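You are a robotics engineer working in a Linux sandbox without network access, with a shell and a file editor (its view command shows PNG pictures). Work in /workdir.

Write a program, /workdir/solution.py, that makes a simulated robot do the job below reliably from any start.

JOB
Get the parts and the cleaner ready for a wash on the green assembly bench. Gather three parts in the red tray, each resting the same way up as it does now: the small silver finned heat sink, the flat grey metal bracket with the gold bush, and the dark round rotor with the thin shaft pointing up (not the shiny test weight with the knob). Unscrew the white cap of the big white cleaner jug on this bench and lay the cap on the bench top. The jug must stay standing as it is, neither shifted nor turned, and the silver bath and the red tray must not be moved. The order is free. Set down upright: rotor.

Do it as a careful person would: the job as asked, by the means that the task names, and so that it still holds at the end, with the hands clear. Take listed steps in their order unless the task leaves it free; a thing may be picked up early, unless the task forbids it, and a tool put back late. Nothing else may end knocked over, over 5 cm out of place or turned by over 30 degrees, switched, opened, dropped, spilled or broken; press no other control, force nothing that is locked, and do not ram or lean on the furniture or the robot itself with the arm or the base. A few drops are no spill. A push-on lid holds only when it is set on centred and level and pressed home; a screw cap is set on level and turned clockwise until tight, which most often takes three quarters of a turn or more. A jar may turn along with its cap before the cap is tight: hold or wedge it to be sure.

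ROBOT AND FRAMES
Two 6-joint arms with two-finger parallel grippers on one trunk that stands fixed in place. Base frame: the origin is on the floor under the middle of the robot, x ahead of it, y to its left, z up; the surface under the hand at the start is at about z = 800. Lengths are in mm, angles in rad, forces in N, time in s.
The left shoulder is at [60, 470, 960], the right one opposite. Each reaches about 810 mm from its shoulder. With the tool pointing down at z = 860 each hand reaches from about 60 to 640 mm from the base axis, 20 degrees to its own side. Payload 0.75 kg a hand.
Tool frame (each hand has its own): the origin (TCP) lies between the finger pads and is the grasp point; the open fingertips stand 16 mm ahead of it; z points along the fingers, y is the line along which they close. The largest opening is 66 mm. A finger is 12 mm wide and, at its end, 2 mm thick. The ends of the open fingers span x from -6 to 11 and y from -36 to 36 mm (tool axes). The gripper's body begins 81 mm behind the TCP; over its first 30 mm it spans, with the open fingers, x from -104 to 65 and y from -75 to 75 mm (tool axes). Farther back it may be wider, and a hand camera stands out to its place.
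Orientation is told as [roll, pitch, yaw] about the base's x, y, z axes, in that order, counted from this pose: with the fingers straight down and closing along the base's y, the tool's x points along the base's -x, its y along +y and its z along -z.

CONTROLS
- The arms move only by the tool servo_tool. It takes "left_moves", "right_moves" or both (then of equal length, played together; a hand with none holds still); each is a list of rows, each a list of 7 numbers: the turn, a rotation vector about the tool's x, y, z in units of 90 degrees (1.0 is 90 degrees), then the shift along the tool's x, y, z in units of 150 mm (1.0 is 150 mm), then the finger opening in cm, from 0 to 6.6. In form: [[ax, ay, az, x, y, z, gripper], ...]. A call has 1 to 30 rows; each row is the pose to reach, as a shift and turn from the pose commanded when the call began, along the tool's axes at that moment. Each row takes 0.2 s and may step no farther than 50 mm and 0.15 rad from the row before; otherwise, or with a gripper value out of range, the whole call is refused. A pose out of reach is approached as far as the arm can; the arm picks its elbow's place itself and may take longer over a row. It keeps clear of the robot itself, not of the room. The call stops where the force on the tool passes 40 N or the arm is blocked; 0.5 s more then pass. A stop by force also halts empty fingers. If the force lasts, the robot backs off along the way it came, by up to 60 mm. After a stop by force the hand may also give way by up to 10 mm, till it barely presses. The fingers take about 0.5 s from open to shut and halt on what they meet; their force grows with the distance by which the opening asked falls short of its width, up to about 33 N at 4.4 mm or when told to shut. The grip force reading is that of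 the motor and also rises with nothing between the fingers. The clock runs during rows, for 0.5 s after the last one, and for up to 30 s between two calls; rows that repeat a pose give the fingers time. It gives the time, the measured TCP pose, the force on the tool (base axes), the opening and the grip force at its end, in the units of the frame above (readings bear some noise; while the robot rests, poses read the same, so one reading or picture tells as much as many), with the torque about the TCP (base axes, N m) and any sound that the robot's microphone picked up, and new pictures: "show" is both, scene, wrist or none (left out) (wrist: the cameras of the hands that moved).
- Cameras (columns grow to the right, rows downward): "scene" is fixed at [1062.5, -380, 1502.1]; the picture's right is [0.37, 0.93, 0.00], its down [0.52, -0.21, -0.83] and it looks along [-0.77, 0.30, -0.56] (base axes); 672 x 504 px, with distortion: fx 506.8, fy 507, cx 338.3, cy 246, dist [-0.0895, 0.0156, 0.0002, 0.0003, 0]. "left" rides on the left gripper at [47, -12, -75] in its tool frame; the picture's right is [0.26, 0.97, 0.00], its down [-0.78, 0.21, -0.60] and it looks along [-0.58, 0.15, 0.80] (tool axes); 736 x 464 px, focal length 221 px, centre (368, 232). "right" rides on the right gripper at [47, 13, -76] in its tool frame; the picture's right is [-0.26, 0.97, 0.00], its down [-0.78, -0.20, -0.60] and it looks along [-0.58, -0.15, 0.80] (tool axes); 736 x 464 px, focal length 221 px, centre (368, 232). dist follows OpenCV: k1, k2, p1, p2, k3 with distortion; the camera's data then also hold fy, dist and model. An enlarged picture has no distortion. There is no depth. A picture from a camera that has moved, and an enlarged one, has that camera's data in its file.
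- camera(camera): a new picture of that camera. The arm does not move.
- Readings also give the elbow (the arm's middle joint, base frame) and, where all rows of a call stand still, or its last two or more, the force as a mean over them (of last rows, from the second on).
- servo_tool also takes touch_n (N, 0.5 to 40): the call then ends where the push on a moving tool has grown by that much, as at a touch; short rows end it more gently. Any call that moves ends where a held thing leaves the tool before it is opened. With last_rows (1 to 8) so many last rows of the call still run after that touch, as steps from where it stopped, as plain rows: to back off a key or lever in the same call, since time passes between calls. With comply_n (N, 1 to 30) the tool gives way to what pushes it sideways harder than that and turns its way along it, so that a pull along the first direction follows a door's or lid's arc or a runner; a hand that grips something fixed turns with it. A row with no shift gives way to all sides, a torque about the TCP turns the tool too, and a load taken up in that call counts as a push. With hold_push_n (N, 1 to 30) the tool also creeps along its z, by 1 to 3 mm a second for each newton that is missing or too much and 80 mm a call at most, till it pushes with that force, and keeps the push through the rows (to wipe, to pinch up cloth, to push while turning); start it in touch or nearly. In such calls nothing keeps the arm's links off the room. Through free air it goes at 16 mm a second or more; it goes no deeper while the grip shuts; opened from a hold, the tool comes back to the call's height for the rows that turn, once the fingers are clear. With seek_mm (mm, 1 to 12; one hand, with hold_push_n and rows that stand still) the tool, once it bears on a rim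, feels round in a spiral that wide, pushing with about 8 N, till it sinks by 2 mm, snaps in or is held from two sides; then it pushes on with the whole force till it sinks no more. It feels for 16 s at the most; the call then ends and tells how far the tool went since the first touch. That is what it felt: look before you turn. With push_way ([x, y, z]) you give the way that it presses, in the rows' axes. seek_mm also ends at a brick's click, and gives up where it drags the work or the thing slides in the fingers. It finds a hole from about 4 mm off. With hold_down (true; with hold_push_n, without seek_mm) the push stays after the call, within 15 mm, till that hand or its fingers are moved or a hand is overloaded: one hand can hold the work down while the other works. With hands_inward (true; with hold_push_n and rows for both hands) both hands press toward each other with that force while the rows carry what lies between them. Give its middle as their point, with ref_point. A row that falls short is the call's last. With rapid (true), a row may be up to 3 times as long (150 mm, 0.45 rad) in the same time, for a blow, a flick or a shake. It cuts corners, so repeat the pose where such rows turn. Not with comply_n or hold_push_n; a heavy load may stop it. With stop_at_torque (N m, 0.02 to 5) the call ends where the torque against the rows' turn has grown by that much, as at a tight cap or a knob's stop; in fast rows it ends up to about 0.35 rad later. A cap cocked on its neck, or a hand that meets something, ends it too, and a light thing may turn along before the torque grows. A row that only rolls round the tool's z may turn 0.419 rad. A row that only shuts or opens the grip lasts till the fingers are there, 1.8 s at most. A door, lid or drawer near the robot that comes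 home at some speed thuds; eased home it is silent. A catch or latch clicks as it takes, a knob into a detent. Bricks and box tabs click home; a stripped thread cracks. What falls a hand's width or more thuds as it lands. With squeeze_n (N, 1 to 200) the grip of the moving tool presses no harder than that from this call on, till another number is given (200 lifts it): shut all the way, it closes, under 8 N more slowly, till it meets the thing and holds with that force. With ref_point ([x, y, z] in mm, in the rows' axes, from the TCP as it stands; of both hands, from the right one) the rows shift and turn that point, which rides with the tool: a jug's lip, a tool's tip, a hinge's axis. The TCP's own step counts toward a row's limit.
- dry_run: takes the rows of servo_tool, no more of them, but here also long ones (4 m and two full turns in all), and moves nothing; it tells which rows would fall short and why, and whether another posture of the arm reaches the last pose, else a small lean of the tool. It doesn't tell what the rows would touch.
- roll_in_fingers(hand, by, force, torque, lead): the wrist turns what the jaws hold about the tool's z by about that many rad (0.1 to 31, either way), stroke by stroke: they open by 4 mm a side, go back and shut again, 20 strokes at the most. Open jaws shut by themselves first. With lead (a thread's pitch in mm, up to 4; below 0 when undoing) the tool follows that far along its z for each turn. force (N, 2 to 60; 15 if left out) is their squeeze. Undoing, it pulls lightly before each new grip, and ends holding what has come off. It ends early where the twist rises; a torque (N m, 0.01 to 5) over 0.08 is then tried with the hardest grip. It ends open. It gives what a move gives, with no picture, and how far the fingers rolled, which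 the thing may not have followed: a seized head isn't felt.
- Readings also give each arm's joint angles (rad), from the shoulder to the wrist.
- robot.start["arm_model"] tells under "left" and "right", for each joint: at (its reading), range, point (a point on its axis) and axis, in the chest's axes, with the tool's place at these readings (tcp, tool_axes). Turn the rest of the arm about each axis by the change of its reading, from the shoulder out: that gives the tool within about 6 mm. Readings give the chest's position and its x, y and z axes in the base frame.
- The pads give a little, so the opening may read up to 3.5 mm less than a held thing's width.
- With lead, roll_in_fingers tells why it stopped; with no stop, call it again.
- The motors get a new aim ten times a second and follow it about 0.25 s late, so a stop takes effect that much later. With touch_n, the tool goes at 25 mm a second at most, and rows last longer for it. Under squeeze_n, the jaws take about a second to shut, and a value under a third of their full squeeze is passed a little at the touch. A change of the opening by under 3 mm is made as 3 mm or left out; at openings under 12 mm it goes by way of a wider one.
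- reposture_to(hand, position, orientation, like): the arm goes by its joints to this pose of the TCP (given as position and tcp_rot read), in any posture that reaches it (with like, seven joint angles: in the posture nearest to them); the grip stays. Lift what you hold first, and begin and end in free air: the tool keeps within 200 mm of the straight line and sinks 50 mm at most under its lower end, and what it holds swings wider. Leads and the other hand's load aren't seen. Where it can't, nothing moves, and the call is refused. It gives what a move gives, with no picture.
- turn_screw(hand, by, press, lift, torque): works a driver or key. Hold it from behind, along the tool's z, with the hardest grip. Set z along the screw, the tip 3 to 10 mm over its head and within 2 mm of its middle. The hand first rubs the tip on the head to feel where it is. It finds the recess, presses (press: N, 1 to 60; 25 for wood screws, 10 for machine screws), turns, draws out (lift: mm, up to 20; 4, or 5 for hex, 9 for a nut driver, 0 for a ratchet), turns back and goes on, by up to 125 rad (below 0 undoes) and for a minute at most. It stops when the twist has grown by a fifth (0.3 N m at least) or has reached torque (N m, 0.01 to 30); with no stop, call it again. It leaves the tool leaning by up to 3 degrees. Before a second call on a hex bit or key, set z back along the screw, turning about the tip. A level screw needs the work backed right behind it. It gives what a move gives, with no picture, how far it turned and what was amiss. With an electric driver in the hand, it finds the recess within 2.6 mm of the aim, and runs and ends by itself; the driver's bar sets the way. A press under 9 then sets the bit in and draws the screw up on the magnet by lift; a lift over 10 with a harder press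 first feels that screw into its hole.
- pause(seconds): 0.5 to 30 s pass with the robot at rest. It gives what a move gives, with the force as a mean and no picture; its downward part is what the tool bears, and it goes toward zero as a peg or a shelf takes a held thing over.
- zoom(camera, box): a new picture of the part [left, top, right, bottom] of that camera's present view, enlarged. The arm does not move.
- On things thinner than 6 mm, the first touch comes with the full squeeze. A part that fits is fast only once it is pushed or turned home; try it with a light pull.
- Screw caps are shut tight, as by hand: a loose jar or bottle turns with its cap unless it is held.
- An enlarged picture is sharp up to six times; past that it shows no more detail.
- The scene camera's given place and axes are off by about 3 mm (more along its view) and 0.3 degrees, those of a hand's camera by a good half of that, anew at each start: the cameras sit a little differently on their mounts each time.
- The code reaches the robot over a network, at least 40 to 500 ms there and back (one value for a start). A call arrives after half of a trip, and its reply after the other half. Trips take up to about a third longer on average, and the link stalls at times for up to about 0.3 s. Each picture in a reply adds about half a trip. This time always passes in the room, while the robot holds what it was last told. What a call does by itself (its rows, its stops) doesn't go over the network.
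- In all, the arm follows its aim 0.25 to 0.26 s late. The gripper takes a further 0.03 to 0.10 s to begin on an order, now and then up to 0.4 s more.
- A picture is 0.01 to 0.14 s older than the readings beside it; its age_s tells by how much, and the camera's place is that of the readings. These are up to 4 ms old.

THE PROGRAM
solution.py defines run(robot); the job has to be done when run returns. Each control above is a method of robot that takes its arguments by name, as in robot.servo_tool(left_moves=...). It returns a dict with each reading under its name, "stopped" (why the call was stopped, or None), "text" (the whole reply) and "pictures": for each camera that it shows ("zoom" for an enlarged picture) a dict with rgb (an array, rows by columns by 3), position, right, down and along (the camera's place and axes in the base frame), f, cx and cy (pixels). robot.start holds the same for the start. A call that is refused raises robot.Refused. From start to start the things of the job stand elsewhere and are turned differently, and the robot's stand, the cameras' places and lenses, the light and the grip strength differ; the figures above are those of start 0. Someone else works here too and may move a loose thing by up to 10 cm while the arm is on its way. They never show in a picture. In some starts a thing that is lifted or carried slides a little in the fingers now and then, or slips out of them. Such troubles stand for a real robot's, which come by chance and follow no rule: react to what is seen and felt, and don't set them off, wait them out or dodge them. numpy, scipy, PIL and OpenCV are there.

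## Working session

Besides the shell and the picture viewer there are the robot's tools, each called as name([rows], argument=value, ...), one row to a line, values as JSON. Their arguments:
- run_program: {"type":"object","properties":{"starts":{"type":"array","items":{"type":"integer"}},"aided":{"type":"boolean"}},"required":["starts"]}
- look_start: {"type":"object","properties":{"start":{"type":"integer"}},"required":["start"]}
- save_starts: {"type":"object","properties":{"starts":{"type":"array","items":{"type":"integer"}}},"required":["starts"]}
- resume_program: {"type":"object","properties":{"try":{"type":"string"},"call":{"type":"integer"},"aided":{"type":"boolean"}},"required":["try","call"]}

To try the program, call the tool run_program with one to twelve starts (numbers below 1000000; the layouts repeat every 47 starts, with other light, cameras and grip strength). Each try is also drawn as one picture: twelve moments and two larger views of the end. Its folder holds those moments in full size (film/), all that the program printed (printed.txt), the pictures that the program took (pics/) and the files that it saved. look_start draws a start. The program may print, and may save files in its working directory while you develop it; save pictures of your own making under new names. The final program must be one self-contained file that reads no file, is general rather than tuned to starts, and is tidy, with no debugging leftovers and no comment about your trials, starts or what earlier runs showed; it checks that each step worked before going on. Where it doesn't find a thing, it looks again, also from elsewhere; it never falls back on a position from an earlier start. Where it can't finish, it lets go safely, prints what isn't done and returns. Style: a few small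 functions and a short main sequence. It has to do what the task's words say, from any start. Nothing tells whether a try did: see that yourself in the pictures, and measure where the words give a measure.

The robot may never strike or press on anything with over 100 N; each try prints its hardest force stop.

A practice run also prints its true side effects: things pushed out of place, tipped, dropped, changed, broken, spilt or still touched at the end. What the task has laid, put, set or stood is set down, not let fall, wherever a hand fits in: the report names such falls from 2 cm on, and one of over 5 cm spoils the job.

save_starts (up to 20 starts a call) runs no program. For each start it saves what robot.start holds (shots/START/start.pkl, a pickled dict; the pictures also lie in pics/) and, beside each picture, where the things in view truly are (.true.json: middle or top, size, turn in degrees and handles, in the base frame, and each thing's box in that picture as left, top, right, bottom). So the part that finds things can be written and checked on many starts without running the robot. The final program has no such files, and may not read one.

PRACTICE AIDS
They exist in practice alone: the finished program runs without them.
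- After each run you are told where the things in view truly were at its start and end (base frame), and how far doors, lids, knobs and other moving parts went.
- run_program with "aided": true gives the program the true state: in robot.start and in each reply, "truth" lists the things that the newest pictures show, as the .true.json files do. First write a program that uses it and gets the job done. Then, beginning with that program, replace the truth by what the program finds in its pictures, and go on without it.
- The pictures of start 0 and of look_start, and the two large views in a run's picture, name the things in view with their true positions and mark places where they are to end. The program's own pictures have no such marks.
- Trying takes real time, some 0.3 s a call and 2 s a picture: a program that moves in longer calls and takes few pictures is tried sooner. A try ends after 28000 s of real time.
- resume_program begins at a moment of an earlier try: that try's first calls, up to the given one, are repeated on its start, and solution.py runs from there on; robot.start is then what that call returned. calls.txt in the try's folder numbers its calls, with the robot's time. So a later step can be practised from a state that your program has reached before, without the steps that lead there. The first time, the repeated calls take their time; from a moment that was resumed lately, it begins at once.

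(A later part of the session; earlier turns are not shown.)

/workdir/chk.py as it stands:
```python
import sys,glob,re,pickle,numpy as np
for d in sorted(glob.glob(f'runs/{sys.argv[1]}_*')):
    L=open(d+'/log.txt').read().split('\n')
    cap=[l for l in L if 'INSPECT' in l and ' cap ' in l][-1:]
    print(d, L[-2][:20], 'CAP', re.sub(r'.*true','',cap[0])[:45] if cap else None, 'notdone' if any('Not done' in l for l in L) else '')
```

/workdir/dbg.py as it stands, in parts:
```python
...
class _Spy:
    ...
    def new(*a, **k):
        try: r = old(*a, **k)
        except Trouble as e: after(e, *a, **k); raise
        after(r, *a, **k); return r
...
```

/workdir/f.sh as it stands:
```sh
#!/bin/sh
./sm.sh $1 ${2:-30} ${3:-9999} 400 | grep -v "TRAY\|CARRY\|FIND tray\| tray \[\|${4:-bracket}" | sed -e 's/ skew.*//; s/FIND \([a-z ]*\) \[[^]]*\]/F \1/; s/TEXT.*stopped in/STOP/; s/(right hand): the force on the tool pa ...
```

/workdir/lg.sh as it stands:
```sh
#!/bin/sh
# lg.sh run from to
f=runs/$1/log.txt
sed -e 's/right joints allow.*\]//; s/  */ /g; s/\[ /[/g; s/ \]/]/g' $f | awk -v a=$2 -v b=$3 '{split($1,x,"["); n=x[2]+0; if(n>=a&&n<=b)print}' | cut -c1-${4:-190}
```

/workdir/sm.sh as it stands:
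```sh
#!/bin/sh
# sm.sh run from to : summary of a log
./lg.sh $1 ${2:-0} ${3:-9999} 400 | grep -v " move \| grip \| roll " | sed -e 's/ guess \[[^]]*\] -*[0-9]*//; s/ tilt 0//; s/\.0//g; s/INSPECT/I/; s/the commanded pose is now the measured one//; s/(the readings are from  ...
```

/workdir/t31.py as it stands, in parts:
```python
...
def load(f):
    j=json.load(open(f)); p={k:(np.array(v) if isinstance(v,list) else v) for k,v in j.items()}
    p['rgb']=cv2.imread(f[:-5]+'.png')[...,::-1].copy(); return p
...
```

run_program(starts=[59,61,62,64,65,66,68,69,71,72,76,78], aided=true)

```text
start 59: the program ran to its end; ended at 662 s after 665 calls; force stops 0; side effects: lot rotor tipped; picture: runs/037_start59/film.png
truly, at the start (base frame, mm): heat sink middle [394.0, -398.0, 811.0], turned 132.0 degrees; tray middle [406.0, -50.0, 811.0], turned -27.0 degrees; bracket middle [571.0, -380.0, 811.0], turned 83.0 degrees; magnet rotor middle [595.0, -151.0, 825.0], turned -128.0 degrees; cleaner jug middle [399.0, 216.0, 997.0], turned 0.0 degrees; assembly bench top top [654.0, 300.0, 800.0], turned -90.0 degrees; cleaner jug cap middle [354.0, 216.0, 1108.0], turned 0.0 degrees; ultrasonic bath middle [395.0, 220.0, 890.0], turned 0.0 degrees; bracket bush middle [571.0, -380.0, 823.0], slid to 0.0 (shut 0.0, open 8.0)
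truly, at the end (base frame, mm): heat sink middle [449.0, -82.0, 815.0], turned -107.0 degrees; tray middle [406.0, -50.0, 811.0], turned -27.0 degrees; bracket middle [368.0, -6.0, 815.0], turned 47.0 degrees; magnet rotor middle [429.0, -34.0, 822.0], turned -34.0 degrees; cleaner jug middle [399.0, 217.0, 997.0], turned 0.0 degrees; assembly bench top top [654.0, 300.0, 800.0], turned -90.0 degrees; cleaner jug cap middle [366.0, 449.0, 811.0], turned -173.0 degrees; ultrasonic bath middle [395.0, 220.0, 890.0], turned 0.0 degrees
truly, parts that move: bracket bush slides from 0 (shut) to 8 (open) mm: 0 at the start, 0 to 0 on the way, 0 at the end; ultrasonic bath timer knob turns from 0 (shut) to 270 (open) degrees: 0 at the start, 0 to 0 on the way, 0 at the end; ultrasonic bath power button slides from 0 (shut) to 2 (open) mm: -0 at the start, -0 to -0 on the way, -0 at the end; control unit screw slides from 0 (shut) to 6 (open) mm: 0 at the start, 0 to 6 on the way, 6 at the end; control unit lid turns from 0 (shut) to 110 (open) degrees: -0 at the start, -0 to -0 on the way, -0 at the end; control unit lid turns from 0 (shut) to 110 (open) degrees: -0 at the start, -0 to -0 on the way, -0 at the end; control unit lid turns from 0 (shut) to 110 (open) degrees: -0 at the start, -0 to -0 on the way, -0 at the end; connector pin row slides from 0 (shut) to 6 (open) mm: 0 at the start, 0 to 0 on the way, 0 at the end
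gather: the hand has no room at the rotor
gather: the hand has no room at the rotor
gather: not found: rotor
gather: not found: rotor
gather: not found: rotor
gather: not found: rotor
gather: not found: rotor
gather: not found: rotor
gather: not found: rotor
Not done: the rotor is not known to be in its place.

start 61: the program ran to its end; ended at 224 s after 165 calls; force stops 0; side effects: none; picture: runs/037_start61/film.png
truly, at the start (base frame, mm): heat sink middle [367.0, -470.0, 811.0], turned 23.0 degrees; tray middle [394.0, -84.0, 811.0], turned 79.0 degrees; bracket middle [597.0, -309.0, 811.0], turned -3.0 degrees; magnet rotor middle [607.0, -170.0, 825.0], turned -162.0 degrees; cleaner jug middle [399.0, 205.0, 997.0], turned 0.0 degrees; assembly bench top top [654.0, 400.0, 800.0], turned -90.0 degrees; cleaner jug cap middle [354.0, 205.0, 1108.0], turned 0.0 degrees; ultrasonic bath middle [395.0, 208.0, 890.0], turned 0.0 degrees
truly, at the end (base frame, mm): heat sink middle [386.0, -156.0, 815.0], turned 91.0 degrees; tray middle [393.0, -84.0, 811.0], turned 80.0 degrees; bracket middle [395.0, -79.0, 815.0], turned 1.0 degrees; magnet rotor middle [399.0, -12.0, 829.0], turned -102.0 degrees; cleaner jug middle [399.0, 205.0, 997.0], turned 0.0 degrees; assembly bench top top [654.0, 400.0, 800.0], turned -90.0 degrees; ultrasonic bath middle [395.0, 208.0, 890.0], turned 0.0 degrees
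truly, parts that move: ultrasonic bath timer knob turns from 0 (shut) to 270 (open) degrees: 0 at the start, 0 to 0 on the way, 0 at the end; ultrasonic bath power button slides from 0 (shut) to 2 (open) mm: -0 at the start, -0 to -0 on the way, -0 at the end; control unit screw slides from 0 (shut) to 6 (open) mm: 0 at the start, 0 to 6 on the way, 0 at the end; control unit lid turns from 0 (shut) to 110 (open) degrees: -0 at the start, -0 to -0 on the way, -0 at the end; control unit lid turns from 0 (shut) to 110 (open) degrees: -0 at the start, -0 to -0 on the way, -0 at the end; control unit lid turns from 0 (shut) to 110 (open) degrees: -0 at the start, -0 to -0 on the way, -0 at the end; bracket bush slides from 0 (shut) to 8 (open) mm: 0 at the start, 0 to 0 on the way, 0 at the end; connector pin row slides from 0 (shut) to 6 (open) mm: 0 at the start, 0 to 0 on the way, 0 at the end

start 62: the program ran to its end; ended at 241 s after 166 calls; force stops 0; side effects: none; picture: runs/037_start62/film.png
truly, at the start (base frame, mm): heat sink middle [431.0, -363.0, 811.0], turned 83.0 degrees; tray middle [417.0, -60.0, 811.0], turned -168.0 degrees; bracket middle [532.0, -279.0, 811.0], turned 9.0 degrees; magnet rotor middle [642.0, -212.0, 825.0], turned -162.0 degrees; cleaner jug middle [399.0, 292.0, 997.0], turned 0.0 degrees; assembly bench top top [654.0, 400.0, 800.0], turned -90.0 degrees; cleaner jug cap middle [354.0, 292.0, 1108.0], turned 0.0 degrees; ultrasonic bath middle [395.0, 296.0, 890.0], turned 0.0 degrees; ultrasonic bath timer knob middle [429.0, 199.0, 832.0], turned to 0.0 degrees (shut 0.0, open 270.0)
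truly, at the end (base frame, mm): heat sink middle [462.0, -83.0, 815.0], turned 106.0 degrees; tray middle [417.0, -60.0, 811.0], turned -168.0 degrees; bracket middle [378.0, -70.0, 815.0], turned 61.0 degrees; magnet rotor middle [468.0, -15.0, 829.0], turned -148.0 degrees; cleaner jug middle [398.0, 292.0, 997.0], turned 0.0 degrees; assembly bench top top [654.0, 400.0, 800.0], turned -90.0 degrees; ultrasonic bath middle [395.0, 296.0, 890.0], turned 0.0 degrees; cleaner jug cap middle [362.0, 518.0, 811.0], turned -163.0 degrees; ultrasonic bath timer knob middle [429.0, 199.0, 832.0], turned to 0.0 degrees (shut 0.0, open 270.0)
truly, parts that move: ultrasonic bath timer knob turns from 0 (shut) to 270 (open) degrees: 0 at the start, 0 to 0 on the way, 0 at the end; ultrasonic bath power button slides from 0 (shut) to 2 (open) mm: -0 at the start, -0 to -0 on the way, -0 at the end; control unit screw slides from 0 (shut) to 6 (open) mm: 0 at the start, 0 to 6 on the way, 6 at the end; control unit lid turns from 0 (shut) to 110 (open) degrees: -0 at the start, -0 to -0 on the way, -0 at the end; bracket bush slides from 0 (shut) to 8 (open) mm: 0 at the start, 0 to 0 on the way, 0 at the end; connector pin row slides from 0 (shut) to 6 (open) mm: 0 at the start, 0 to 0 on the way, 0 at the end; ioniser power switch turns from 0 (shut) to 90 (open) degrees: 0 at the start, 0 to 0 on the way, 0 at the end; ioniser rotor turns from 0 (shut) to 360 (open) degrees: -0 at the start, -0 to -0 on the way, -0 at the end

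start 64: the program ran to its end; ended at 224 s after 164 calls; force stops 0; side effects: none; picture: runs/037_start64/film.png
truly, at the start (base frame, mm): heat sink middle [303.0, -266.0, 811.0], turned 150.0 degrees; tray middle [426.0, -18.0, 811.0], turned 11.0 degrees; bracket middle [506.0, -285.0, 811.0], turned -179.0 degrees; magnet rotor middle [470.0, -151.0, 825.0], turned 3.0 degrees; cleaner jug middle [399.0, 291.0, 997.0], turned 0.0 degrees; assembly bench top top [654.0, 500.0, 800.0], turned -90.0 degrees; cleaner jug cap middle [354.0, 292.0, 1108.0], turned 0.0 degrees; ultrasonic bath middle [395.0, 295.0, 890.0], turned 0.0 degrees; bracket bush middle [506.0, -285.0, 823.0], slid to 0.0 (shut 0.0, open 8.0); ultrasonic bath timer knob middle [429.0, 198.0, 832.0], turned to 0.0 degrees (shut 0.0, open 270.0)
truly, at the end (base frame, mm): heat sink middle [384.0, -56.0, 815.0], turned -90.0 degrees; tray middle [426.0, -18.0, 811.0], turned 11.0 degrees; bracket middle [465.0, -18.0, 815.0], turned -164.0 degrees; magnet rotor middle [372.0, 7.0, 829.0], turned 5.0 degrees; cleaner jug middle [399.0, 291.0, 997.0], turned 0.0 degrees; assembly bench top top [654.0, 500.0, 800.0], turned -90.0 degrees; ultrasonic bath middle [395.0, 295.0, 890.0], turned 0.0 degrees; ultrasonic bath timer knob middle [429.0, 198.0, 832.0], turned to 0.0 degrees (shut 0.0, open 270.0)
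truly, parts that move: bracket bush slides from 0 (shut) to 8 (open) mm: 0 at the start, 0 to 0 on the way, 0 at the end; ultrasonic bath timer knob turns from 0 (shut) to 270 (open) degrees: 0 at the start, 0 to 0 on the way, 0 at the end; ultrasonic bath power button slides from 0 (shut) to 2 (open) mm: -0 at the start, -0 to -0 on the way, -0 at the end; control unit screw slides from 0 (shut) to 6 (open) mm: 0 at the start, 0 to 6 on the way, 0 at the end; control unit lid turns from 0 (shut) to 110 (open) degrees: -0 at the start, -0 to -0 on the way, -0 at the end; control unit lid turns from 0 (shut) to 110 (open) degrees: -0 at the start, -0 to -0 on the way, -0 at the end; control unit lid turns from 0 (shut) to 110 (open) degrees: -0 at the start, -0 to -0 on the way, -0 at the end; connector pin row slides from 0 (shut) to 6 (open) mm: 0 at the start, 0 to 0 on the way, 0 at the end

start 65: the program ran to its end; ended at 231 s after 170 calls; force stops 0; side effects: none; picture: runs/037_start65/film.png
truly, at the start (base frame, mm): heat sink middle [529.0, -343.0, 811.0], turned -71.0 degrees; tray middle [497.0, 7.0, 811.0], turned -11.0 degrees; bracket middle [660.0, -326.0, 811.0], turned -102.0 degrees; magnet rotor middle [678.0, -108.0, 825.0], turned -30.0 degrees; cleaner jug middle [499.0, 288.0, 997.0], turned 0.0 degrees; assembly bench top top [754.0, 400.0, 800.0], turned -90.0 degrees; cleaner jug cap middle [454.0, 288.0, 1108.0], turned 0.0 degrees; ultrasonic bath middle [495.0, 292.0, 890.0], turned 0.0 degrees
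truly, at the end (base frame, mm): heat sink middle [498.0, -23.0, 815.0], turned 76.0 degrees; tray middle [497.0, 7.0, 811.0], turned -11.0 degrees; bracket middle [437.0, 26.0, 815.0], turned -118.0 degrees; magnet rotor middle [553.0, 31.0, 829.0], turned -15.0 degrees; cleaner jug middle [499.0, 289.0, 997.0], turned 0.0 degrees; assembly bench top top [754.0, 400.0, 800.0], turned -90.0 degrees; cleaner jug cap middle [457.0, 513.0, 811.0], turned -156.0 degrees; ultrasonic bath middle [495.0, 292.0, 890.0], turned 0.0 degrees
truly, parts that move: control unit screw slides from 0 (shut) to 6 (open) mm: 0 at the start, 0 to 6 on the way, 6 at the end; control unit lid turns from 0 (shut) to 110 (open) degrees: -0 at the start, -0 to -0 on the way, -0 at the end; control unit lid turns from 0 (shut) to 110 (open) degrees: -0 at the start, -0 to -0 on the way, -0 at the end; control unit lid turns from 0 (shut) to 110 (open) degrees: -0 at the start, -0 to -0 on the way, -0 at the end; bracket bush slides from 0 (shut) to 8 (open) mm: 0 at the start, 0 to 0 on the way, 0 at the end; connector pin row slides from 0 (shut) to 6 (open) mm: 0 at the start, 0 to 0 on the way, 0 at the end; ultrasonic bath timer knob turns from 0 (shut) to 270 (open) degrees: 0 at the start, 0 to 0 on the way, 0 at the end; ioniser power switch turns from 0 (shut) to 90 (open) degrees: 0 at the start, 0 to 0 on the way, 0 at the end

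start 66: the program ran to its end; ended at 285 s after 170 calls; force stops 0; side effects: none; picture: runs/037_start66/film.png
truly, at the start (base frame, mm): heat sink middle [451.0, -191.0, 811.0], turned 117.0 degrees; tray middle [429.0, -20.0, 811.0], turned -14.0 degrees; bracket middle [429.0, -275.0, 811.0], turned 17.0 degrees; magnet rotor middle [619.0, -192.0, 825.0], turned -12.0 degrees; cleaner jug middle [449.0, 269.0, 997.0], turned 0.0 degrees; assembly bench top top [704.0, 450.0, 800.0], turned -90.0 degrees; cleaner jug cap middle [404.0, 269.0, 1108.0], turned 0.0 degrees; ultrasonic bath middle [445.0, 273.0, 890.0], turned 0.0 degrees; bracket bush middle [429.0, -275.0, 823.0], slid to 0.0 (shut 0.0, open 8.0)
truly, at the end (base frame, mm): heat sink middle [469.0, -57.0, 815.0], turned 104.0 degrees; tray middle [429.0, -20.0, 811.0], turned -14.0 degrees; bracket middle [379.0, -16.0, 815.0], turned 29.0 degrees; magnet rotor middle [470.0, -2.0, 829.0], turned 4.0 degrees; cleaner jug middle [448.0, 269.0, 997.0], turned 0.0 degrees; assembly bench top top [704.0, 450.0, 800.0], turned -90.0 degrees; ultrasonic bath middle [445.0, 273.0, 890.0], turned 0.0 degrees
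truly, parts that move: bracket bush slides from 0 (shut) to 8 (open) mm: 0 at the start, 0 to 0 on the way, 0 at the end; ultrasonic bath timer knob turns from 0 (shut) to 270 (open) degrees: 0 at the start, 0 to 0 on the way, 0 at the end; ultrasonic bath power button slides from 0 (shut) to 2 (open) mm: -0 at the start, -0 to -0 on the way, -0 at the end; control unit screw slides from 0 (shut) to 6 (open) mm: 0 at the start, 0 to 6 on the way, 6 at the end; control unit lid turns from 0 (shut) to 110 (open) degrees: -0 at the start, -0 to -0 on the way, -0 at the end; connector pin row slides from 0 (shut) to 6 (open) mm: 0 at the start, 0 to 0 on the way, 0 at the end; ioniser power switch turns from 0 (shut) to 90 (open) degrees: 0 at the start, 0 to 0 on the way, 0 at the end; control unit lid turns from 0 (shut) to 110 (open) degrees: -0 at the start, -0 to -0 on the way, -0 at the end

start 68: the program ran to its end; ended at 239 s after 179 calls; force stops 0; side effects: none; picture: runs/037_start68/film.png
truly, at the start (base frame, mm): heat sink middle [392.0, -330.0, 811.0], turned 121.0 degrees; tray middle [460.0, -82.0, 811.0], turned 161.0 degrees; bracket middle [638.0, -316.0, 811.0], turned 80.0 degrees; magnet rotor middle [743.0, -294.0, 825.0], turned 10.0 degrees; cleaner jug middle [449.0, 213.0, 997.0], turned 0.0 degrees; assembly bench top top [704.0, 400.0, 800.0], turned -90.0 degrees; cleaner jug cap middle [404.0, 213.0, 1108.0], turned 0.0 degrees; ultrasonic bath middle [445.0, 217.0, 890.0], turned 0.0 degrees
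truly, at the end (base frame, mm): heat sink middle [406.0, -91.0, 815.0], turned -121.0 degrees; tray middle [460.0, -82.0, 811.0], turned 161.0 degrees; bracket middle [503.0, -114.0, 815.0], turned 15.0 degrees; magnet rotor middle [469.0, -48.0, 829.0], turned 70.0 degrees; cleaner jug middle [449.0, 212.0, 997.0], turned 0.0 degrees; assembly bench top top [704.0, 400.0, 800.0], turned -90.0 degrees; ultrasonic bath middle [445.0, 217.0, 890.0], turned 0.0 degrees
truly, parts that move: ultrasonic bath timer knob turns from 0 (shut) to 270 (open) degrees: 0 at the start, 0 to 0 on the way, 0 at the end; ultrasonic bath power button slides from 0 (shut) to 2 (open) mm: -0 at the start, -0 to -0 on the way, -0 at the end; control unit screw slides from 0 (shut) to 6 (open) mm: 0 at the start, 0 to 6 on the way, 6 at the end; control unit lid turns from 0 (shut) to 110 (open) degrees: -0 at the start, -0 to -0 on the way, -0 at the end; bracket bush slides from 0 (shut) to 8 (open) mm: 0 at the start, 0 to 0 on the way, 0 at the end; connector pin row slides from 0 (shut) to 6 (open) mm: 0 at the start, 0 to 0 on the way, 0 at the end; ioniser power switch turns from 0 (shut) to 90 (open) degrees: 0 at the start, 0 to 0 on the way, 0 at the end; ioniser rotor turns from 0 (shut) to 360 (open) degrees: -0 at the start, -0 to -0 on the way, -0 at the end

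start 69: the program ran to its end; ended at 218 s after 163 calls; force stops 0; side effects: none; picture: runs/037_start69/film.png
truly, at the start (base frame, mm): heat sink middle [329.0, -318.0, 811.0], turned 22.0 degrees; tray middle [416.0, -33.0, 811.0], turned -20.0 degrees; bracket middle [559.0, -433.0, 811.0], turned -143.0 degrees; magnet rotor middle [489.0, -218.0, 825.0], turned -7.0 degrees; cleaner jug middle [399.0, 182.0, 997.0], turned 0.0 degrees; assembly bench top top [654.0, 400.0, 800.0], turned -90.0 degrees; cleaner jug cap middle [354.0, 182.0, 1108.0], turned 0.0 degrees; ultrasonic bath middle [395.0, 186.0, 890.0], turned 0.0 degrees; bracket bush middle [559.0, -433.0, 823.0], slid to 0.0 (shut 0.0, open 8.0)
truly, at the end (base frame, mm): heat sink middle [456.0, -78.0, 815.0], turned 75.0 degrees; tray middle [416.0, -33.0, 811.0], turned -20.0 degrees; bracket middle [376.0, -29.0, 815.0], turned 179.0 degrees; magnet rotor middle [468.0, -19.0, 829.0], turned -20.0 degrees; cleaner jug middle [399.0, 183.0, 997.0], turned 0.0 degrees; assembly bench top top [654.0, 400.0, 800.0], turned -90.0 degrees; cleaner jug cap middle [371.0, 406.0, 811.0], turned -163.0 degrees; ultrasonic bath middle [395.0, 186.0, 890.0], turned 0.0 degrees
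truly, parts that move: bracket bush slides from 0 (shut) to 8 (open) mm: 0 at the start, 0 to 0 on the way, 0 at the end; ultrasonic bath timer knob turns from 0 (shut) to 270 (open) degrees: 0 at the start, 0 to 0 on the way, 0 at the end; ultrasonic bath power button slides from 0 (shut) to 2 (open) mm: -0 at the start, -0 to -0 on the way, -0 at the end; control unit screw slides from 0 (shut) to 6 (open) mm: 0 at the start, 0 to 6 on the way, 6 at the end; control unit lid turns from 0 (shut) to 110 (open) degrees: -0 at the start, -0 to -0 on the way, -0 at the end; control unit lid turns from 0 (shut) to 110 (open) degrees: -0 at the start, -0 to -0 on the way, -0 at the end; control unit lid turns from 0 (shut) to 110 (open) degrees: -0 at the start, -0 to -0 on the way, -0 at the end; connector pin row slides from 0 (shut) to 6 (open) mm: 0 at the start, 0 to 0 on the way, 0 at the end

start 71: the program ran to its end; ended at 226 s after 163 calls; force stops 2, the hardest at 40 N; side effects: none; picture: runs/037_start71/film.png
truly, at the start (base frame, mm): heat sink middle [370.0, -369.0, 811.0], turned -82.0 degrees; tray middle [450.0, -15.0, 811.0], turned 99.0 degrees; bracket middle [489.0, -359.0, 811.0], turned -22.0 degrees; magnet rotor middle [555.0, -191.0, 825.0], turned 155.0 degrees; cleaner jug middle [399.0, 238.0, 997.0], turned 0.0 degrees; assembly bench top top [654.0, 450.0, 800.0], turned -90.0 degrees; cleaner jug cap middle [354.0, 239.0, 1108.0], turned 0.0 degrees; ultrasonic bath middle [395.0, 242.0, 890.0], turned 0.0 degrees; bracket bush middle [489.0, -359.0, 823.0], slid to 0.0 (shut 0.0, open 8.0)
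truly, at the end (base frame, mm): heat sink middle [426.0, 2.0, 815.0], turned -74.0 degrees; tray middle [450.0, -15.0, 811.0], turned 99.0 degrees; bracket middle [464.0, -76.0, 815.0], turned 44.0 degrees; magnet rotor middle [477.0, 16.0, 829.0], turned 171.0 degrees; cleaner jug middle [399.0, 239.0, 997.0], turned 0.0 degrees; assembly bench top top [654.0, 450.0, 800.0], turned -90.0 degrees; ultrasonic bath middle [395.0, 242.0, 890.0], turned 0.0 degrees
truly, parts that move: bracket bush slides from 0 (shut) to 8 (open) mm: 0 at the start, 0 to 0 on the way, 0 at the end; ultrasonic bath timer knob turns from 0 (shut) to 270 (open) degrees: 0 at the start, 0 to 0 on the way, 0 at the end; ultrasonic bath power button slides from 0 (shut) to 2 (open) mm: -0 at the start, -0 to -0 on the way, -0 at the end; control unit screw slides from 0 (shut) to 6 (open) mm: 0 at the start, 0 to 6 on the way, 6 at the end; control unit lid turns from 0 (shut) to 110 (open) degrees: -0 at the start, -0 to -0 on the way, -0 at the end; control unit lid turns from 0 (shut) to 110 (open) degrees: -0 at the start, -0 to -0 on the way, -0 at the end; control unit lid turns from 0 (shut) to 110 (open) degrees: -0 at the start, -0 to -0 on the way, -0 at the end; connector pin row slides from 0 (shut) to 6 (open) mm: 0 at the start, 0 to 0 on the way, 0 at the end

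start 72: the program ran to its end; ended at 228 s after 159 calls; force stops 0; side effects: none; picture: runs/037_start72/film.png
truly, at the start (base frame, mm): heat sink middle [380.0, -168.0, 811.0], turned 118.0 degrees; tray middle [394.0, 12.0, 811.0], turned -95.0 degrees; bracket middle [463.0, -308.0, 811.0], turned -175.0 degrees; magnet rotor middle [613.0, -52.0, 825.0], turned 40.0 degrees; cleaner jug middle [449.0, 344.0, 997.0], turned 0.0 degrees; assembly bench top top [704.0, 550.0, 800.0], turned -90.0 degrees; cleaner jug cap middle [404.0, 344.0, 1108.0], turned 0.0 degrees; ultrasonic bath middle [445.0, 348.0, 890.0], turned 0.0 degrees; bracket bush middle [463.0, -308.0, 823.0], slid to 0.0 (shut 0.0, open 8.0); ultrasonic bath timer knob middle [479.0, 251.0, 832.0], turned to 0.0 degrees (shut 0.0, open 270.0)
truly, at the end (base frame, mm): heat sink middle [389.0, -56.0, 815.0], turned 75.0 degrees; tray middle [394.0, 12.0, 811.0], turned -95.0 degrees; bracket middle [385.0, 14.0, 815.0], turned 165.0 degrees; magnet rotor middle [421.0, 72.0, 829.0], turned 54.0 degrees; cleaner jug middle [449.0, 346.0, 997.0], turned -1.0 degrees; assembly bench top top [704.0, 550.0, 800.0], turned -90.0 degrees; ultrasonic bath middle [445.0, 348.0, 890.0], turned 0.0 degrees; cleaner jug cap middle [403.0, 577.0, 811.0], turned -145.0 degrees; ultrasonic bath timer knob middle [479.0, 251.0, 832.0], turned to 0.0 degrees (shut 0.0, open 270.0)
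truly, parts that move: bracket bush slides from 0 (shut) to 8 (open) mm: 0 at the start, 0 to 0 on the way, 0 at the end; ultrasonic bath timer knob turns from 0 (shut) to 270 (open) degrees: 0 at the start, 0 to 0 on the way, 0 at the end; ultrasonic bath power button slides from 0 (shut) to 2 (open) mm: -0 at the start, -0 to -0 on the way, -0 at the end; control unit screw slides from 0 (shut) to 6 (open) mm: 0 at the start, 0 to 6 on the way, 6 at the end; control unit lid turns from 0 (shut) to 110 (open) degrees: -0 at the start, -0 to -0 on the way, -0 at the end; control unit lid turns from 0 (shut) to 110 (open) degrees: -0 at the start, -0 to -0 on the way, -0 at the end; control unit lid turns from 0 (shut) to 110 (open) degrees: -0 at the start, -0 to -0 on the way, -0 at the end; connector pin row slides from 0 (shut) to 6 (open) mm: 0 at the start, 0 to 0 on the way, 0 at the end

start 76: the program ran to its end; ended at 248 s after 177 calls; force stops 1, the hardest at 40 N; side effects: none; picture: runs/037_start76/film.png
truly, at the start (base frame, mm): heat sink middle [374.0, -226.0, 811.0], turned -123.0 degrees; tray middle [481.0, 123.0, 811.0], turned -175.0 degrees; bracket middle [616.0, -267.0, 811.0], turned 154.0 degrees; magnet rotor middle [520.0, -50.0, 825.0], turned 23.0 degrees; cleaner jug middle [449.0, 366.0, 997.0], turned 0.0 degrees; assembly bench top top [704.0, 450.0, 800.0], turned -90.0 degrees; cleaner jug cap middle [404.0, 366.0, 1108.0], turned 0.0 degrees; ultrasonic bath middle [445.0, 370.0, 890.0], turned 0.0 degrees; ultrasonic bath timer knob middle [479.0, 273.0, 832.0], turned to 0.0 degrees (shut 0.0, open 270.0)
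truly, at the end (base frame, mm): heat sink middle [417.0, 84.0, 815.0], turned -105.0 degrees; tray middle [481.0, 123.0, 811.0], turned -175.0 degrees; bracket middle [500.0, 108.0, 815.0], turned -134.0 degrees; magnet rotor middle [404.0, 160.0, 829.0], turned 10.0 degrees; cleaner jug middle [448.0, 366.0, 997.0], turned 0.0 degrees; assembly bench top top [704.0, 450.0, 800.0], turned -90.0 degrees; ultrasonic bath middle [445.0, 370.0, 890.0], turned 0.0 degrees; cleaner jug cap middle [419.0, 602.0, 811.0], turned -151.0 degrees; ultrasonic bath timer knob middle [479.0, 273.0, 832.0], turned to 0.0 degrees (shut 0.0, open 270.0)
truly, parts that move: ultrasonic bath timer knob turns from 0 (shut) to 270 (open) degrees: 0 at the start, 0 to 0 on the way, 0 at the end; ultrasonic bath power button slides from 0 (shut) to 2 (open) mm: -0 at the start, -0 to -0 on the way, -0 at the end; control unit screw slides from 0 (shut) to 6 (open) mm: 0 at the start, 0 to 6 on the way, 0 at the end; control unit lid turns from 0 (shut) to 110 (open) degrees: -0 at the start, -0 to -0 on the way, -0 at the end; control unit lid turns from 0 (shut) to 110 (open) degrees: -0 at the start, -0 to -0 on the way, -0 at the end; control unit lid turns from 0 (shut) to 110 (open) degrees: -0 at the start, -0 to -0 on the way, -0 at the end; bracket bush slides from 0 (shut) to 8 (open) mm: 0 at the start, 0 to 0 on the way, 0 at the end; connector pin row slides from 0 (shut) to 6 (open) mm: 0 at the start, 0 to 0 on the way, 0 at the end

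start 78: the program ran to its end; ended at 276 s after 166 calls; force stops 0; side effects: none; picture: runs/037_start78/film.png
truly, at the start (base frame, mm): heat sink middle [489.0, -155.0, 811.0], turned 159.0 degrees; tray middle [453.0, 82.0, 811.0], turned -171.0 degrees; bracket middle [570.0, -272.0, 811.0], turned -79.0 degrees; magnet rotor middle [612.0, -73.0, 825.0], turned -122.0 degrees; cleaner jug middle [449.0, 346.0, 997.0], turned 0.0 degrees; assembly bench top top [704.0, 550.0, 800.0], turned -90.0 degrees; cleaner jug cap middle [404.0, 346.0, 1108.0], turned 0.0 degrees; ultrasonic bath middle [445.0, 350.0, 890.0], turned 0.0 degrees; ultrasonic bath timer knob middle [479.0, 253.0, 832.0], turned to 0.0 degrees (shut 0.0, open 270.0)
truly, at the end (base frame, mm): heat sink middle [403.0, 45.0, 815.0], turned -104.0 degrees; tray middle [453.0, 82.0, 811.0], turned -171.0 degrees; bracket middle [489.0, 96.0, 815.0], turned -118.0 degrees; magnet rotor middle [404.0, 109.0, 829.0], turned -122.0 degrees; cleaner jug middle [449.0, 347.0, 997.0], turned 0.0 degrees; assembly bench top top [704.0, 550.0, 800.0], turned -90.0 degrees; ultrasonic bath middle [445.0, 350.0, 890.0], turned 0.0 degrees; cleaner jug cap middle [415.0, 576.0, 811.0], turned -148.0 degrees; ultrasonic bath timer knob middle [479.0, 253.0, 832.0], turned to 0.0 degrees (shut 0.0, open 270.0)
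truly, parts that move: ultrasonic bath timer knob turns from 0 (shut) to 270 (open) degrees: 0 at the start, 0 to 0 on the way, 0 at the end; ultrasonic bath power button slides from 0 (shut) to 2 (open) mm: -0 at the start, -0 to -0 on the way, -0 at the end; control unit screw slides from 0 (shut) to 6 (open) mm: 0 at the start, 0 to 6 on the way, 0 at the end; control unit lid turns from 0 (shut) to 110 (open) degrees: -0 at the start, -0 to -0 on the way, -0 at the end; control unit lid turns from 0 (shut) to 110 (open) degrees: -0 at the start, -0 to -0 on the way, -0 at the end; control unit lid turns from 0 (shut) to 110 (open) degrees: -0 at the start, -0 to -0 on the way, -0 at the end; bracket bush slides from 0 (shut) to 8 (open) mm: 0 at the start, 0 to 0 on the way, 0 at the end; connector pin row slides from 0 (shut) to 6 (open) mm: 0 at the start, 0 to 0 on the way, 0 at the end
```

```bash
cd /workdir; python chk.py 037 | cut -c1-90; ./f.sh 037_start59 48 330 zzzz | cut -c1-125 | head -60
```

```text
runs/037_start59 [665 662s] END CAP  [366.0, 449.0, 811.0] -173.0 tilt 0 skew [-1 notdone
runs/037_start61 [165 224s] END CAP  [369.0, 433.0, 811.0] -167.0 tilt 0 skew [-0 
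runs/037_start62 [166 241s] END CAP  [362.0, 518.0, 811.0] -163.0 tilt 0 skew [ 0 
runs/037_start64 [164 224s] END CAP  [364.0, 514.0, 811.0] -164.0 tilt 0 skew [ 2 
runs/037_start65 [170 231s] END CAP  [457.0, 513.0, 811.0] -156.0 tilt 0 skew [ 1 
runs/037_start66 [170 285s] END CAP  [398.0, 493.0, 811.0] -168.0 tilt 0 skew [4. 
runs/037_start68 [179 239s] END CAP  [407.0, 440.0, 811.0] -165.0 tilt 0 skew [-1 
runs/037_start69 [163 218s] END CAP  [371.0, 406.0, 811.0] -163.0 tilt 0 skew [-0 
runs/037_start71 [163 226s] END CAP  [352.0, 468.0, 811.0] -160.0 tilt 0 skew [3. 
runs/037_start72 [159 228s] END CAP  [403.0, 577.0, 811.0] -145.0 tilt 0 skew [4. 
runs/037_start76 [177 248s] END CAP  [419.0, 602.0, 811.0] -151.0 tilt 0 skew [-2 
runs/037_start78 [166 276s] END CAP  [415.0, 576.0, 811.0] -148.0 tilt 0 skew [-1 
[48 69s] I 3 cap [0.92] [362 451 802.9] -0 true [366, 449, 811] -173
[62 83s] F bracket [579. -352. 800.] 83 true [571, -380, 811] 83
[65 83s] F sink [401 -369 800.] 131 true [394, -398, 811] 132
[68 83s] F rotor [603 -124. 800.] -0 true [595, -151, 825] -128
[72 102s] I 5 sink [0.88] [393 -395 799.2] 130 true [394, -398, 811] 132
[72 102s] PLAN sink angle 180 lean 0 effort 0 0 spot [445 -72. 818.2] -105 clear 72 17
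[75 105s] I 6 sink [0.89] [393 -395 799.5] 130 true [394, -398, 811] 132
[92 127s] I 7 sink [0.89] [445 -71 806.2] -107 true [449, -83, 815] -107
[98 134s] F bracket [579. -352. 800.] 83 true [571, -380, 811] 83
[101 134s] F rotor [603 -124. 800.] -0 true [595, -151, 825] -128
[105 147s] I 8 rotor [0.82..] [589 -145 806.7] 0 true [595, -151, 825] -128
[105 147s] PLAN rotor angle 15 lean 0.44 effort 0 1 spot [450 4. 818.2] 60 clear 26 16
[109 151s] I 9 rotor [0.77..] [591 -146 806.4] 0 true [595, -151, 825] -128
[127 174s] I 10 rotor [0.61..] [431 -23 821.5] 60 true [429, -34, 822] -34 tilt 90
[133 181s] F bracket [579. -352. 800.] 83 true [571, -380, 811] 83
[137 188s] I 11 bracket [0.9] [570. -383 804.6] 82 true [571, -380, 811] 83
[139 192s] I 12 bracket [0.91] [570 -380 802.6] 82 true [571, -380, 811] 83
[139 192s] PLAN bracket angle -29 lean 0.11 effort 0 1 spot [361 4 818.2] 45 clear 125 18
[141 193s] I 13 bracket [0.91] [572 -380 802.] 82 true [571, -380, 811] 83
[156 215s] I 14 bracket [0.92] [360 3 808.9] 47 true [368, -6, 815] 47
[166 226s] I 16 sink [0.89] [446 -80. 804.6] -107 true [449, -82, 815] -107
[167 226s] I 17 bracket [0.93] [364 -1. 813.7] 47 true [368, -6, 815] 47
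[168 226s] I 18 rotor [0.55..] the hand does not see the rotor where it was expected true [429, -34, 822] -34 tilt 90
[184 232s] F rotor [438 -6 820.3] 167 TILT 92 true [429, -34, 822] -34 tilt 90
[186 232s] SAYS gather: the hand has no room at the rotor
[196 251s] I 20 sink [0.9] [448 -80 803.7] -107 true [449, -82, 815] -107
[197 251s] I 21 bracket [0.93] [363 -1 813.9] 47 true [368, -6, 815] 47
[220 256s] F rotor [437 -6 819.8] 135 TILT 92 true [429, -34, 822] -34 tilt 90
[222 256s] SAYS gather: the hand has no room at the rotor
[232 278s] I 23 sink [0.89] [447 -80. 802.5] -107 true [449, -82, 815] -107
[233 278s] I 24 bracket [0.93] [363 -1 813.8] 47 true [368, -6, 815] 47
[256 282s] F rotor False true [429, -34, 822] -34 tilt 90
[283 312s] F rotor False true [429, -34, 822] -34 tilt 90
[283 312s] SAYS gather: not found: rotor
[295 333s] I 26 sink [0.89] [448 -79 803.] -107 true [449, -82, 815] -107
[296 333s] I 27 bracket [0.93] [363 -0 813.8] 47 true [368, -6, 815] 47
[318 338s] F rotor False true [429, -34, 822] -34 tilt 90
```

```bash
cd /workdir; ./lg.sh 037_start59 50 60 230; ./lg.sh 037_start59 76 93 150; ./lg.sh 037_start59 109 128 150; grep -h "INSPECT.* tray\|FIND tray" runs/037_start59/log.txt | head -6 | cut -c1-220; cat runs/037_start59/ins04.pkl >/dev/null && python - <<'E'
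import pickle
from PIL import Image
ims=[pickle.load(open(f'/workdir/runs/037_start59/ins{n:02d}.pkl','rb'))['pic']['rgb'] for n in (4,10,15)]
W=Image.new('RGB',(1500,420))
for i,im in enumerate(ims):
    im=Image.fromarray(im); im.thumbnail((500,420)); W.paste(im,(500*i,0))
W.save('/workdir/v/s59.png')
E
```

```text
[50 73s] move l [300.5 470.2 1157.7] err [-1.4 -0.5 0.8] [-0. -0.5 0.1] F [0. -0. -10.] g 66.0 q [0. -0.4 1.6 -0. 1.9 0.1] 
[51 74s] move l [300.5 470.2 1157.7] err [0.5 0.4 0.4] [0. 0. 0.1] F [-10. -1. -14.] g 66.0 q [0. -0.4 1.6 -0. 1.9 0.1] 
[54 74s] FIND tray [0.94, 0.93, 0.54] [402.3 -47.7 800.] 153 true [406.0, -50.0, 811.0] -27.0 tilt 0
[55 78s] move r [320.5 -148.7 1060.] err [-0.5 -0.8 0.9] [-0.5 -0.4 0.1] F [-7. -10. -5.] g 66.0 q [0.9 -0.1 1.8 -0. 1. 0.] 
[56 79s] move r [320.5 -148.7 1060.] err [-0.8 -1.3 -3.6] [-0.5 -0. 0.1] F [-0. -0. 3.] g 66.0 q [0.9 -0.1 1.8 -0. 1. 0.] 
[57 79s] INSPECT 4 tray [0.88] [414.6 -22.7 814.2] 153 guess [402.3 -47.7 800.] 153 true [406.0, -50.0, 811.0] -27.0 tilt 0 skew [-1.7 -0. 0.1]
[58 82s] move r [300.3 -469.7 1158.2] err [-1.8 2.8 1.9] [0.5 -0.5 0.5] F [-9. 2. -12.] g 66.0 q [-0. -0.3 1.6 0. 1.9 -0.] 
[59 83s] move r [300.3 -469.7 1158.2] err [-0.7 0.6 0.7] [0. 0.1 0.3] F [-9. 1. -11.] g 66.0 q [-0. -0.3 1.6 0. 1.9 -0.] 
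[76 107s] move r [395.4 -397.5 827.5] err [1.9 -0.5 1.4] [0.2 -0.4 -0.2] F [4. 0. 6.] g 66.0 q [0.2 0.2 2.2 0. 0.7 1.1] 
[77 108s] grip 60 -> 60.0 [396.6 -398.2 827.8] F [-2. -1. 4.]
[78 109s] move r [395.4 -397.5 822.5] err [0.2 -0.8 0.3] [0.1 -0.1 -0.1] F [3. 0. 5.] g 60.0 q [0.2 0.2 2.2 0. 0.7 1.1] 
[79 110s] grip 0 -> 38.9 [395.3 -398.3 822.5] F [-2. -1. 5.]
[79 110s] CARRY 54
[80 112s] move r [395.3 -398.3 876.5] err [-2.9 -0.4 -1.2] [-0.2 0.2 0.] F [-2. 0. -12.] g 38.9 q [0.2 0.1 2.1 0. 0.9 1.1] 
[81 116s] move r [446.4 -69.6 891.2] err [-3.2 0.6 -7.3] [-0.6 0.4 0.3] F [-18. -19. -3.] g 38.9 q [0.8 0.8 1. 0. 1.3 -0.5] 
[82 116s] TRAY [0.66] False
[83 118s] move r [446.4 -69.6 871.2] err [0.2 -0.7 -3.9] [-0.1 0.4 0.2] F [2. 4. 6.] g 38.9 q [0.8 0.8 1. 0. 1.3 -0.5] 
[84 119s] move r [446.4 -69.6 871.2] err [-1.4 -2.7 -6.3] [-1. 0.4 -0.2] F [12. 13. -2.] g 38.9 q [0.8 0.8 1. 0. 1.3 -0.5] 
[85 120s] move r [446.4 -69.6 871.2] err [0.7 -0.6 -3.9] [-0.5 -0.2 -0.2] F [-4. -3. -6.] g 38.9 q [0.8 0.8 1. 0. 1.3 -0.5] 
[86 121s] move r [446.4 -69.6 871.2] err [-0.1 -0.3 -2.7] [-0.3 0.2 0.2] F [-4. -4. -8.] g 38.9 q [0.8 0.8 1. 0. 1.3 -0.5] 
[87 122s] move r [446.4 -69.6 841.2] err [-1.1 -1.2 0.3] [0. 0.4 -0.1] F [3. 4. 5.] g 38.9 q [0.8 0.8 1.1 0. 1.2 -0.5] 
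[88 123s] grip 53 -> 52.9 [445.7 -71.4 840.8] F [0. 0. 5.]
[89 125s] move r [446.4 -69.6 896.2] err [0.4 0.6 -0.8] [-0.1 0. 0.] F [-1. -1. -8.] g 52.9 q [0.8 0.8 1. 0. 1.4 -0.5] 
[90 126s] grip 66 -> 65.8 [447.2 -68.7 897.4] F [12. 12. -3.]
[91 127s] move r [451.6 -50.3 911.2] err [1.6 -0.1 -0.8] [0.1 -0. 0.1] F [-20. -21. -5.] g 65.8 q [0.8 0.8 0.8 0. 1.5 -0.5] 
[92 127s] INSPECT 7 heat sink [0.89] [445.9 -71.7 806.2] -107 guess [445.7 -72. 818.2] -105 true [449.0, -83.0, 815.0] -107.0 tilt 0 skew [-0.9 2.9 0.
[93 129s] move r [453.2 -50.4 940.] err [-0.4 -0.4 -0.4] [-0. -0. 0.] F [-21. -24. -7.] g 65.8 q [0.8 0.8 0.7 0. 1.6 -0.5] 
[109 151s] INSPECT 9 rotor [0.77, 0.76, 0.77, 0.8, 0.77] [591.4 -146.4 806.4] 0 guess [589.5 -145.4 806.7] 0 true [595.0, -151.0, 825.0] -128.0 tilt 0
[110 154s] move r [590.3 -146.7 834.3] err [5.2 1. 3.] [0.5 -1. 0.] F [-17. -11. 2.] g 65.8 q [0.6 0.8 1.2 -0.2 0.7 0.4] 
[111 155s] move r [590.3 -146.7 834.3] err [-2.4 -1.2 -2.7] [-0.5 0.3 0.] F [19. 12. -6.] g 65.8 q [0.6 0.8 1.2 -0.2 0.7 0.4] 
[112 156s] move r [590.3 -146.7 834.3] err [2.1 1.5 4.4] [0.3 -0.5 0.] F [-2. -1. -8.] g 65.8 q [0.6 0.8 1.2 -0.2 0.7 0.4] 
[113 157s] move r [590.3 -146.7 834.3] err [0.3 0.2 -2.1] [0.1 0.1 -0.1] F [-8. -4. 3.] g 65.8 q [0.6 0.8 1.2 -0.2 0.7 0.4] 
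[114 158s] grip 56 -> 55.9 [588.6 -147.8 828.6] F [-17. -11. 2.]
[115 159s] move r [590.3 -146.7 829.3] err [1.4 0.8 1.7] [0.2 -0.1 0.1] F [-17. -11. 4.] g 55.9 q [0.6 0.8 1.2 -0.2 0.7 0.4] 
[116 160s] grip 0 -> 36.6 [592.5 -145. 831.6] F [-9. -5. 2.]
[116 160s] CARRY 54
[117 162s] move r [592.5 -145. 883.5] err [-3.8 -1.4 -6.6] [-0.8 1.4 0.3] F [-1. 0. -11.] g 36.6 q [0.6 0.7 1.2 -0.1 0.8 0.4] 
[118 163s] move r [592.5 -145. 883.5] err [0.7 0.5 1.2] [0.3 -0.1 -0.1] F [14. 9. -6.] g 36.6 q [0.6 0.7 1.2 -0.2 0.8 0.4] 
[119 166s] move r [450.2 2.9 891.3] err [-0.2 -3.1 -5.8] [-0.7 -0.1 -0.2] F [-16. -15. -2.] g 36.6 q [0.8 0.7 1.2 0.3 0.8 -0.7] 
[120 166s] TRAY [0.66] False
[121 167s] move r [450.2 2.9 871.1] err [-0.1 -1.2 -2.8] [-0.2 -0.2 0.1] F [3. 3. 4.] g 36.6 q [0.8 0.7 1.2 0.3 0.8 -0.7] 
[122 169s] move r [450.2 2.9 841.1] err [2.9 2.8 14.] [1.1 -0.9 -0.3] F [2. 2. 12.] g 36.6 q [0.8 0.7 1.2 0.4 0.7 -0.7] 
[123 170s] grip 51 -> 50.5 [451.4 4.5 845.6] F [-1. -1. 6.]
[124 172s] move r [450.2 2.9 896.1] err [0.8 0.8 5.] [0.2 -0.5 0.1] F [-2. -2. -8.] g 50.5 q [0.8 0.7 1.2 0.3 0.8 -0.7] 
[125 173s] grip 66 -> 65.5 [451.2 3.9 901.9] F [4. 4. -6.]
[126 174s] move r [447.2 -8.5 912.9] err [-0.1 2. 2.1] [0.4 -0.2 0.1] F [16. 17. -3.] g 65.5 q [0.8 0.6 1.2 0.3 0.9 -0.7] 
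[127 174s] INSPECT 10 rotor [0.61, 0.61, 0.62, 0.63, 0.6] [431.1 -23.7 821.5] 60 guess [450.5 4. 818.2] 60 true [429.0, -34.0, 822.0] -34.0 tilt 90 sk
[128 176s] move r [447.1 -6.5 940.] err [-0.4 -1.7 0.9] [-0. -0. -0.2] F [-1. -1. -8.] g 65.5 q [0.8 0.6 1.2 0.3 0.9 -0.6] 
[54 74s] FIND tray [0.94, 0.93, 0.54] [402.3 -47.7 800. ] 153 true [406.0, -50.0, 811.0] -27.0 tilt 0
[57 79s] INSPECT 4 tray [0.88] [414.6 -22.7 814.2] 153 guess [402.3 -47.7 800. ] 153 true [406.0, -50.0, 811.0] -27.0 tilt 0 skew [-1.7 -0.   0.1]
[162 221s] FIND tray [0.84, 0.93, 0.56] [414.6 -22.7 800. ] 153 true [406.0, -50.0, 811.0] -27.0 tilt 0
[165 226s] INSPECT 15 tray [0.94] [401.9 -43.1 807. ] 153 guess [414.6 -22.7 800. ] 153 true [406.0, -50.0, 811.0] -27.0 tilt 0 skew [-1.9  4.   0.5]
[192 246s] FIND tray [0.87, 0.93, 0.58] [402.  -43.1 800. ] 153 true [406.0, -50.0, 811.0] -27.0 tilt 0
[195 251s] INSPECT 19 tray [0.94] [401.6 -42.8 807. ] 153 guess [402.  -43.1 800. ] 153 true [406.0, -50.0, 811.0] -27.0 tilt 0 skew [-1.8  3.9  0.7]
```

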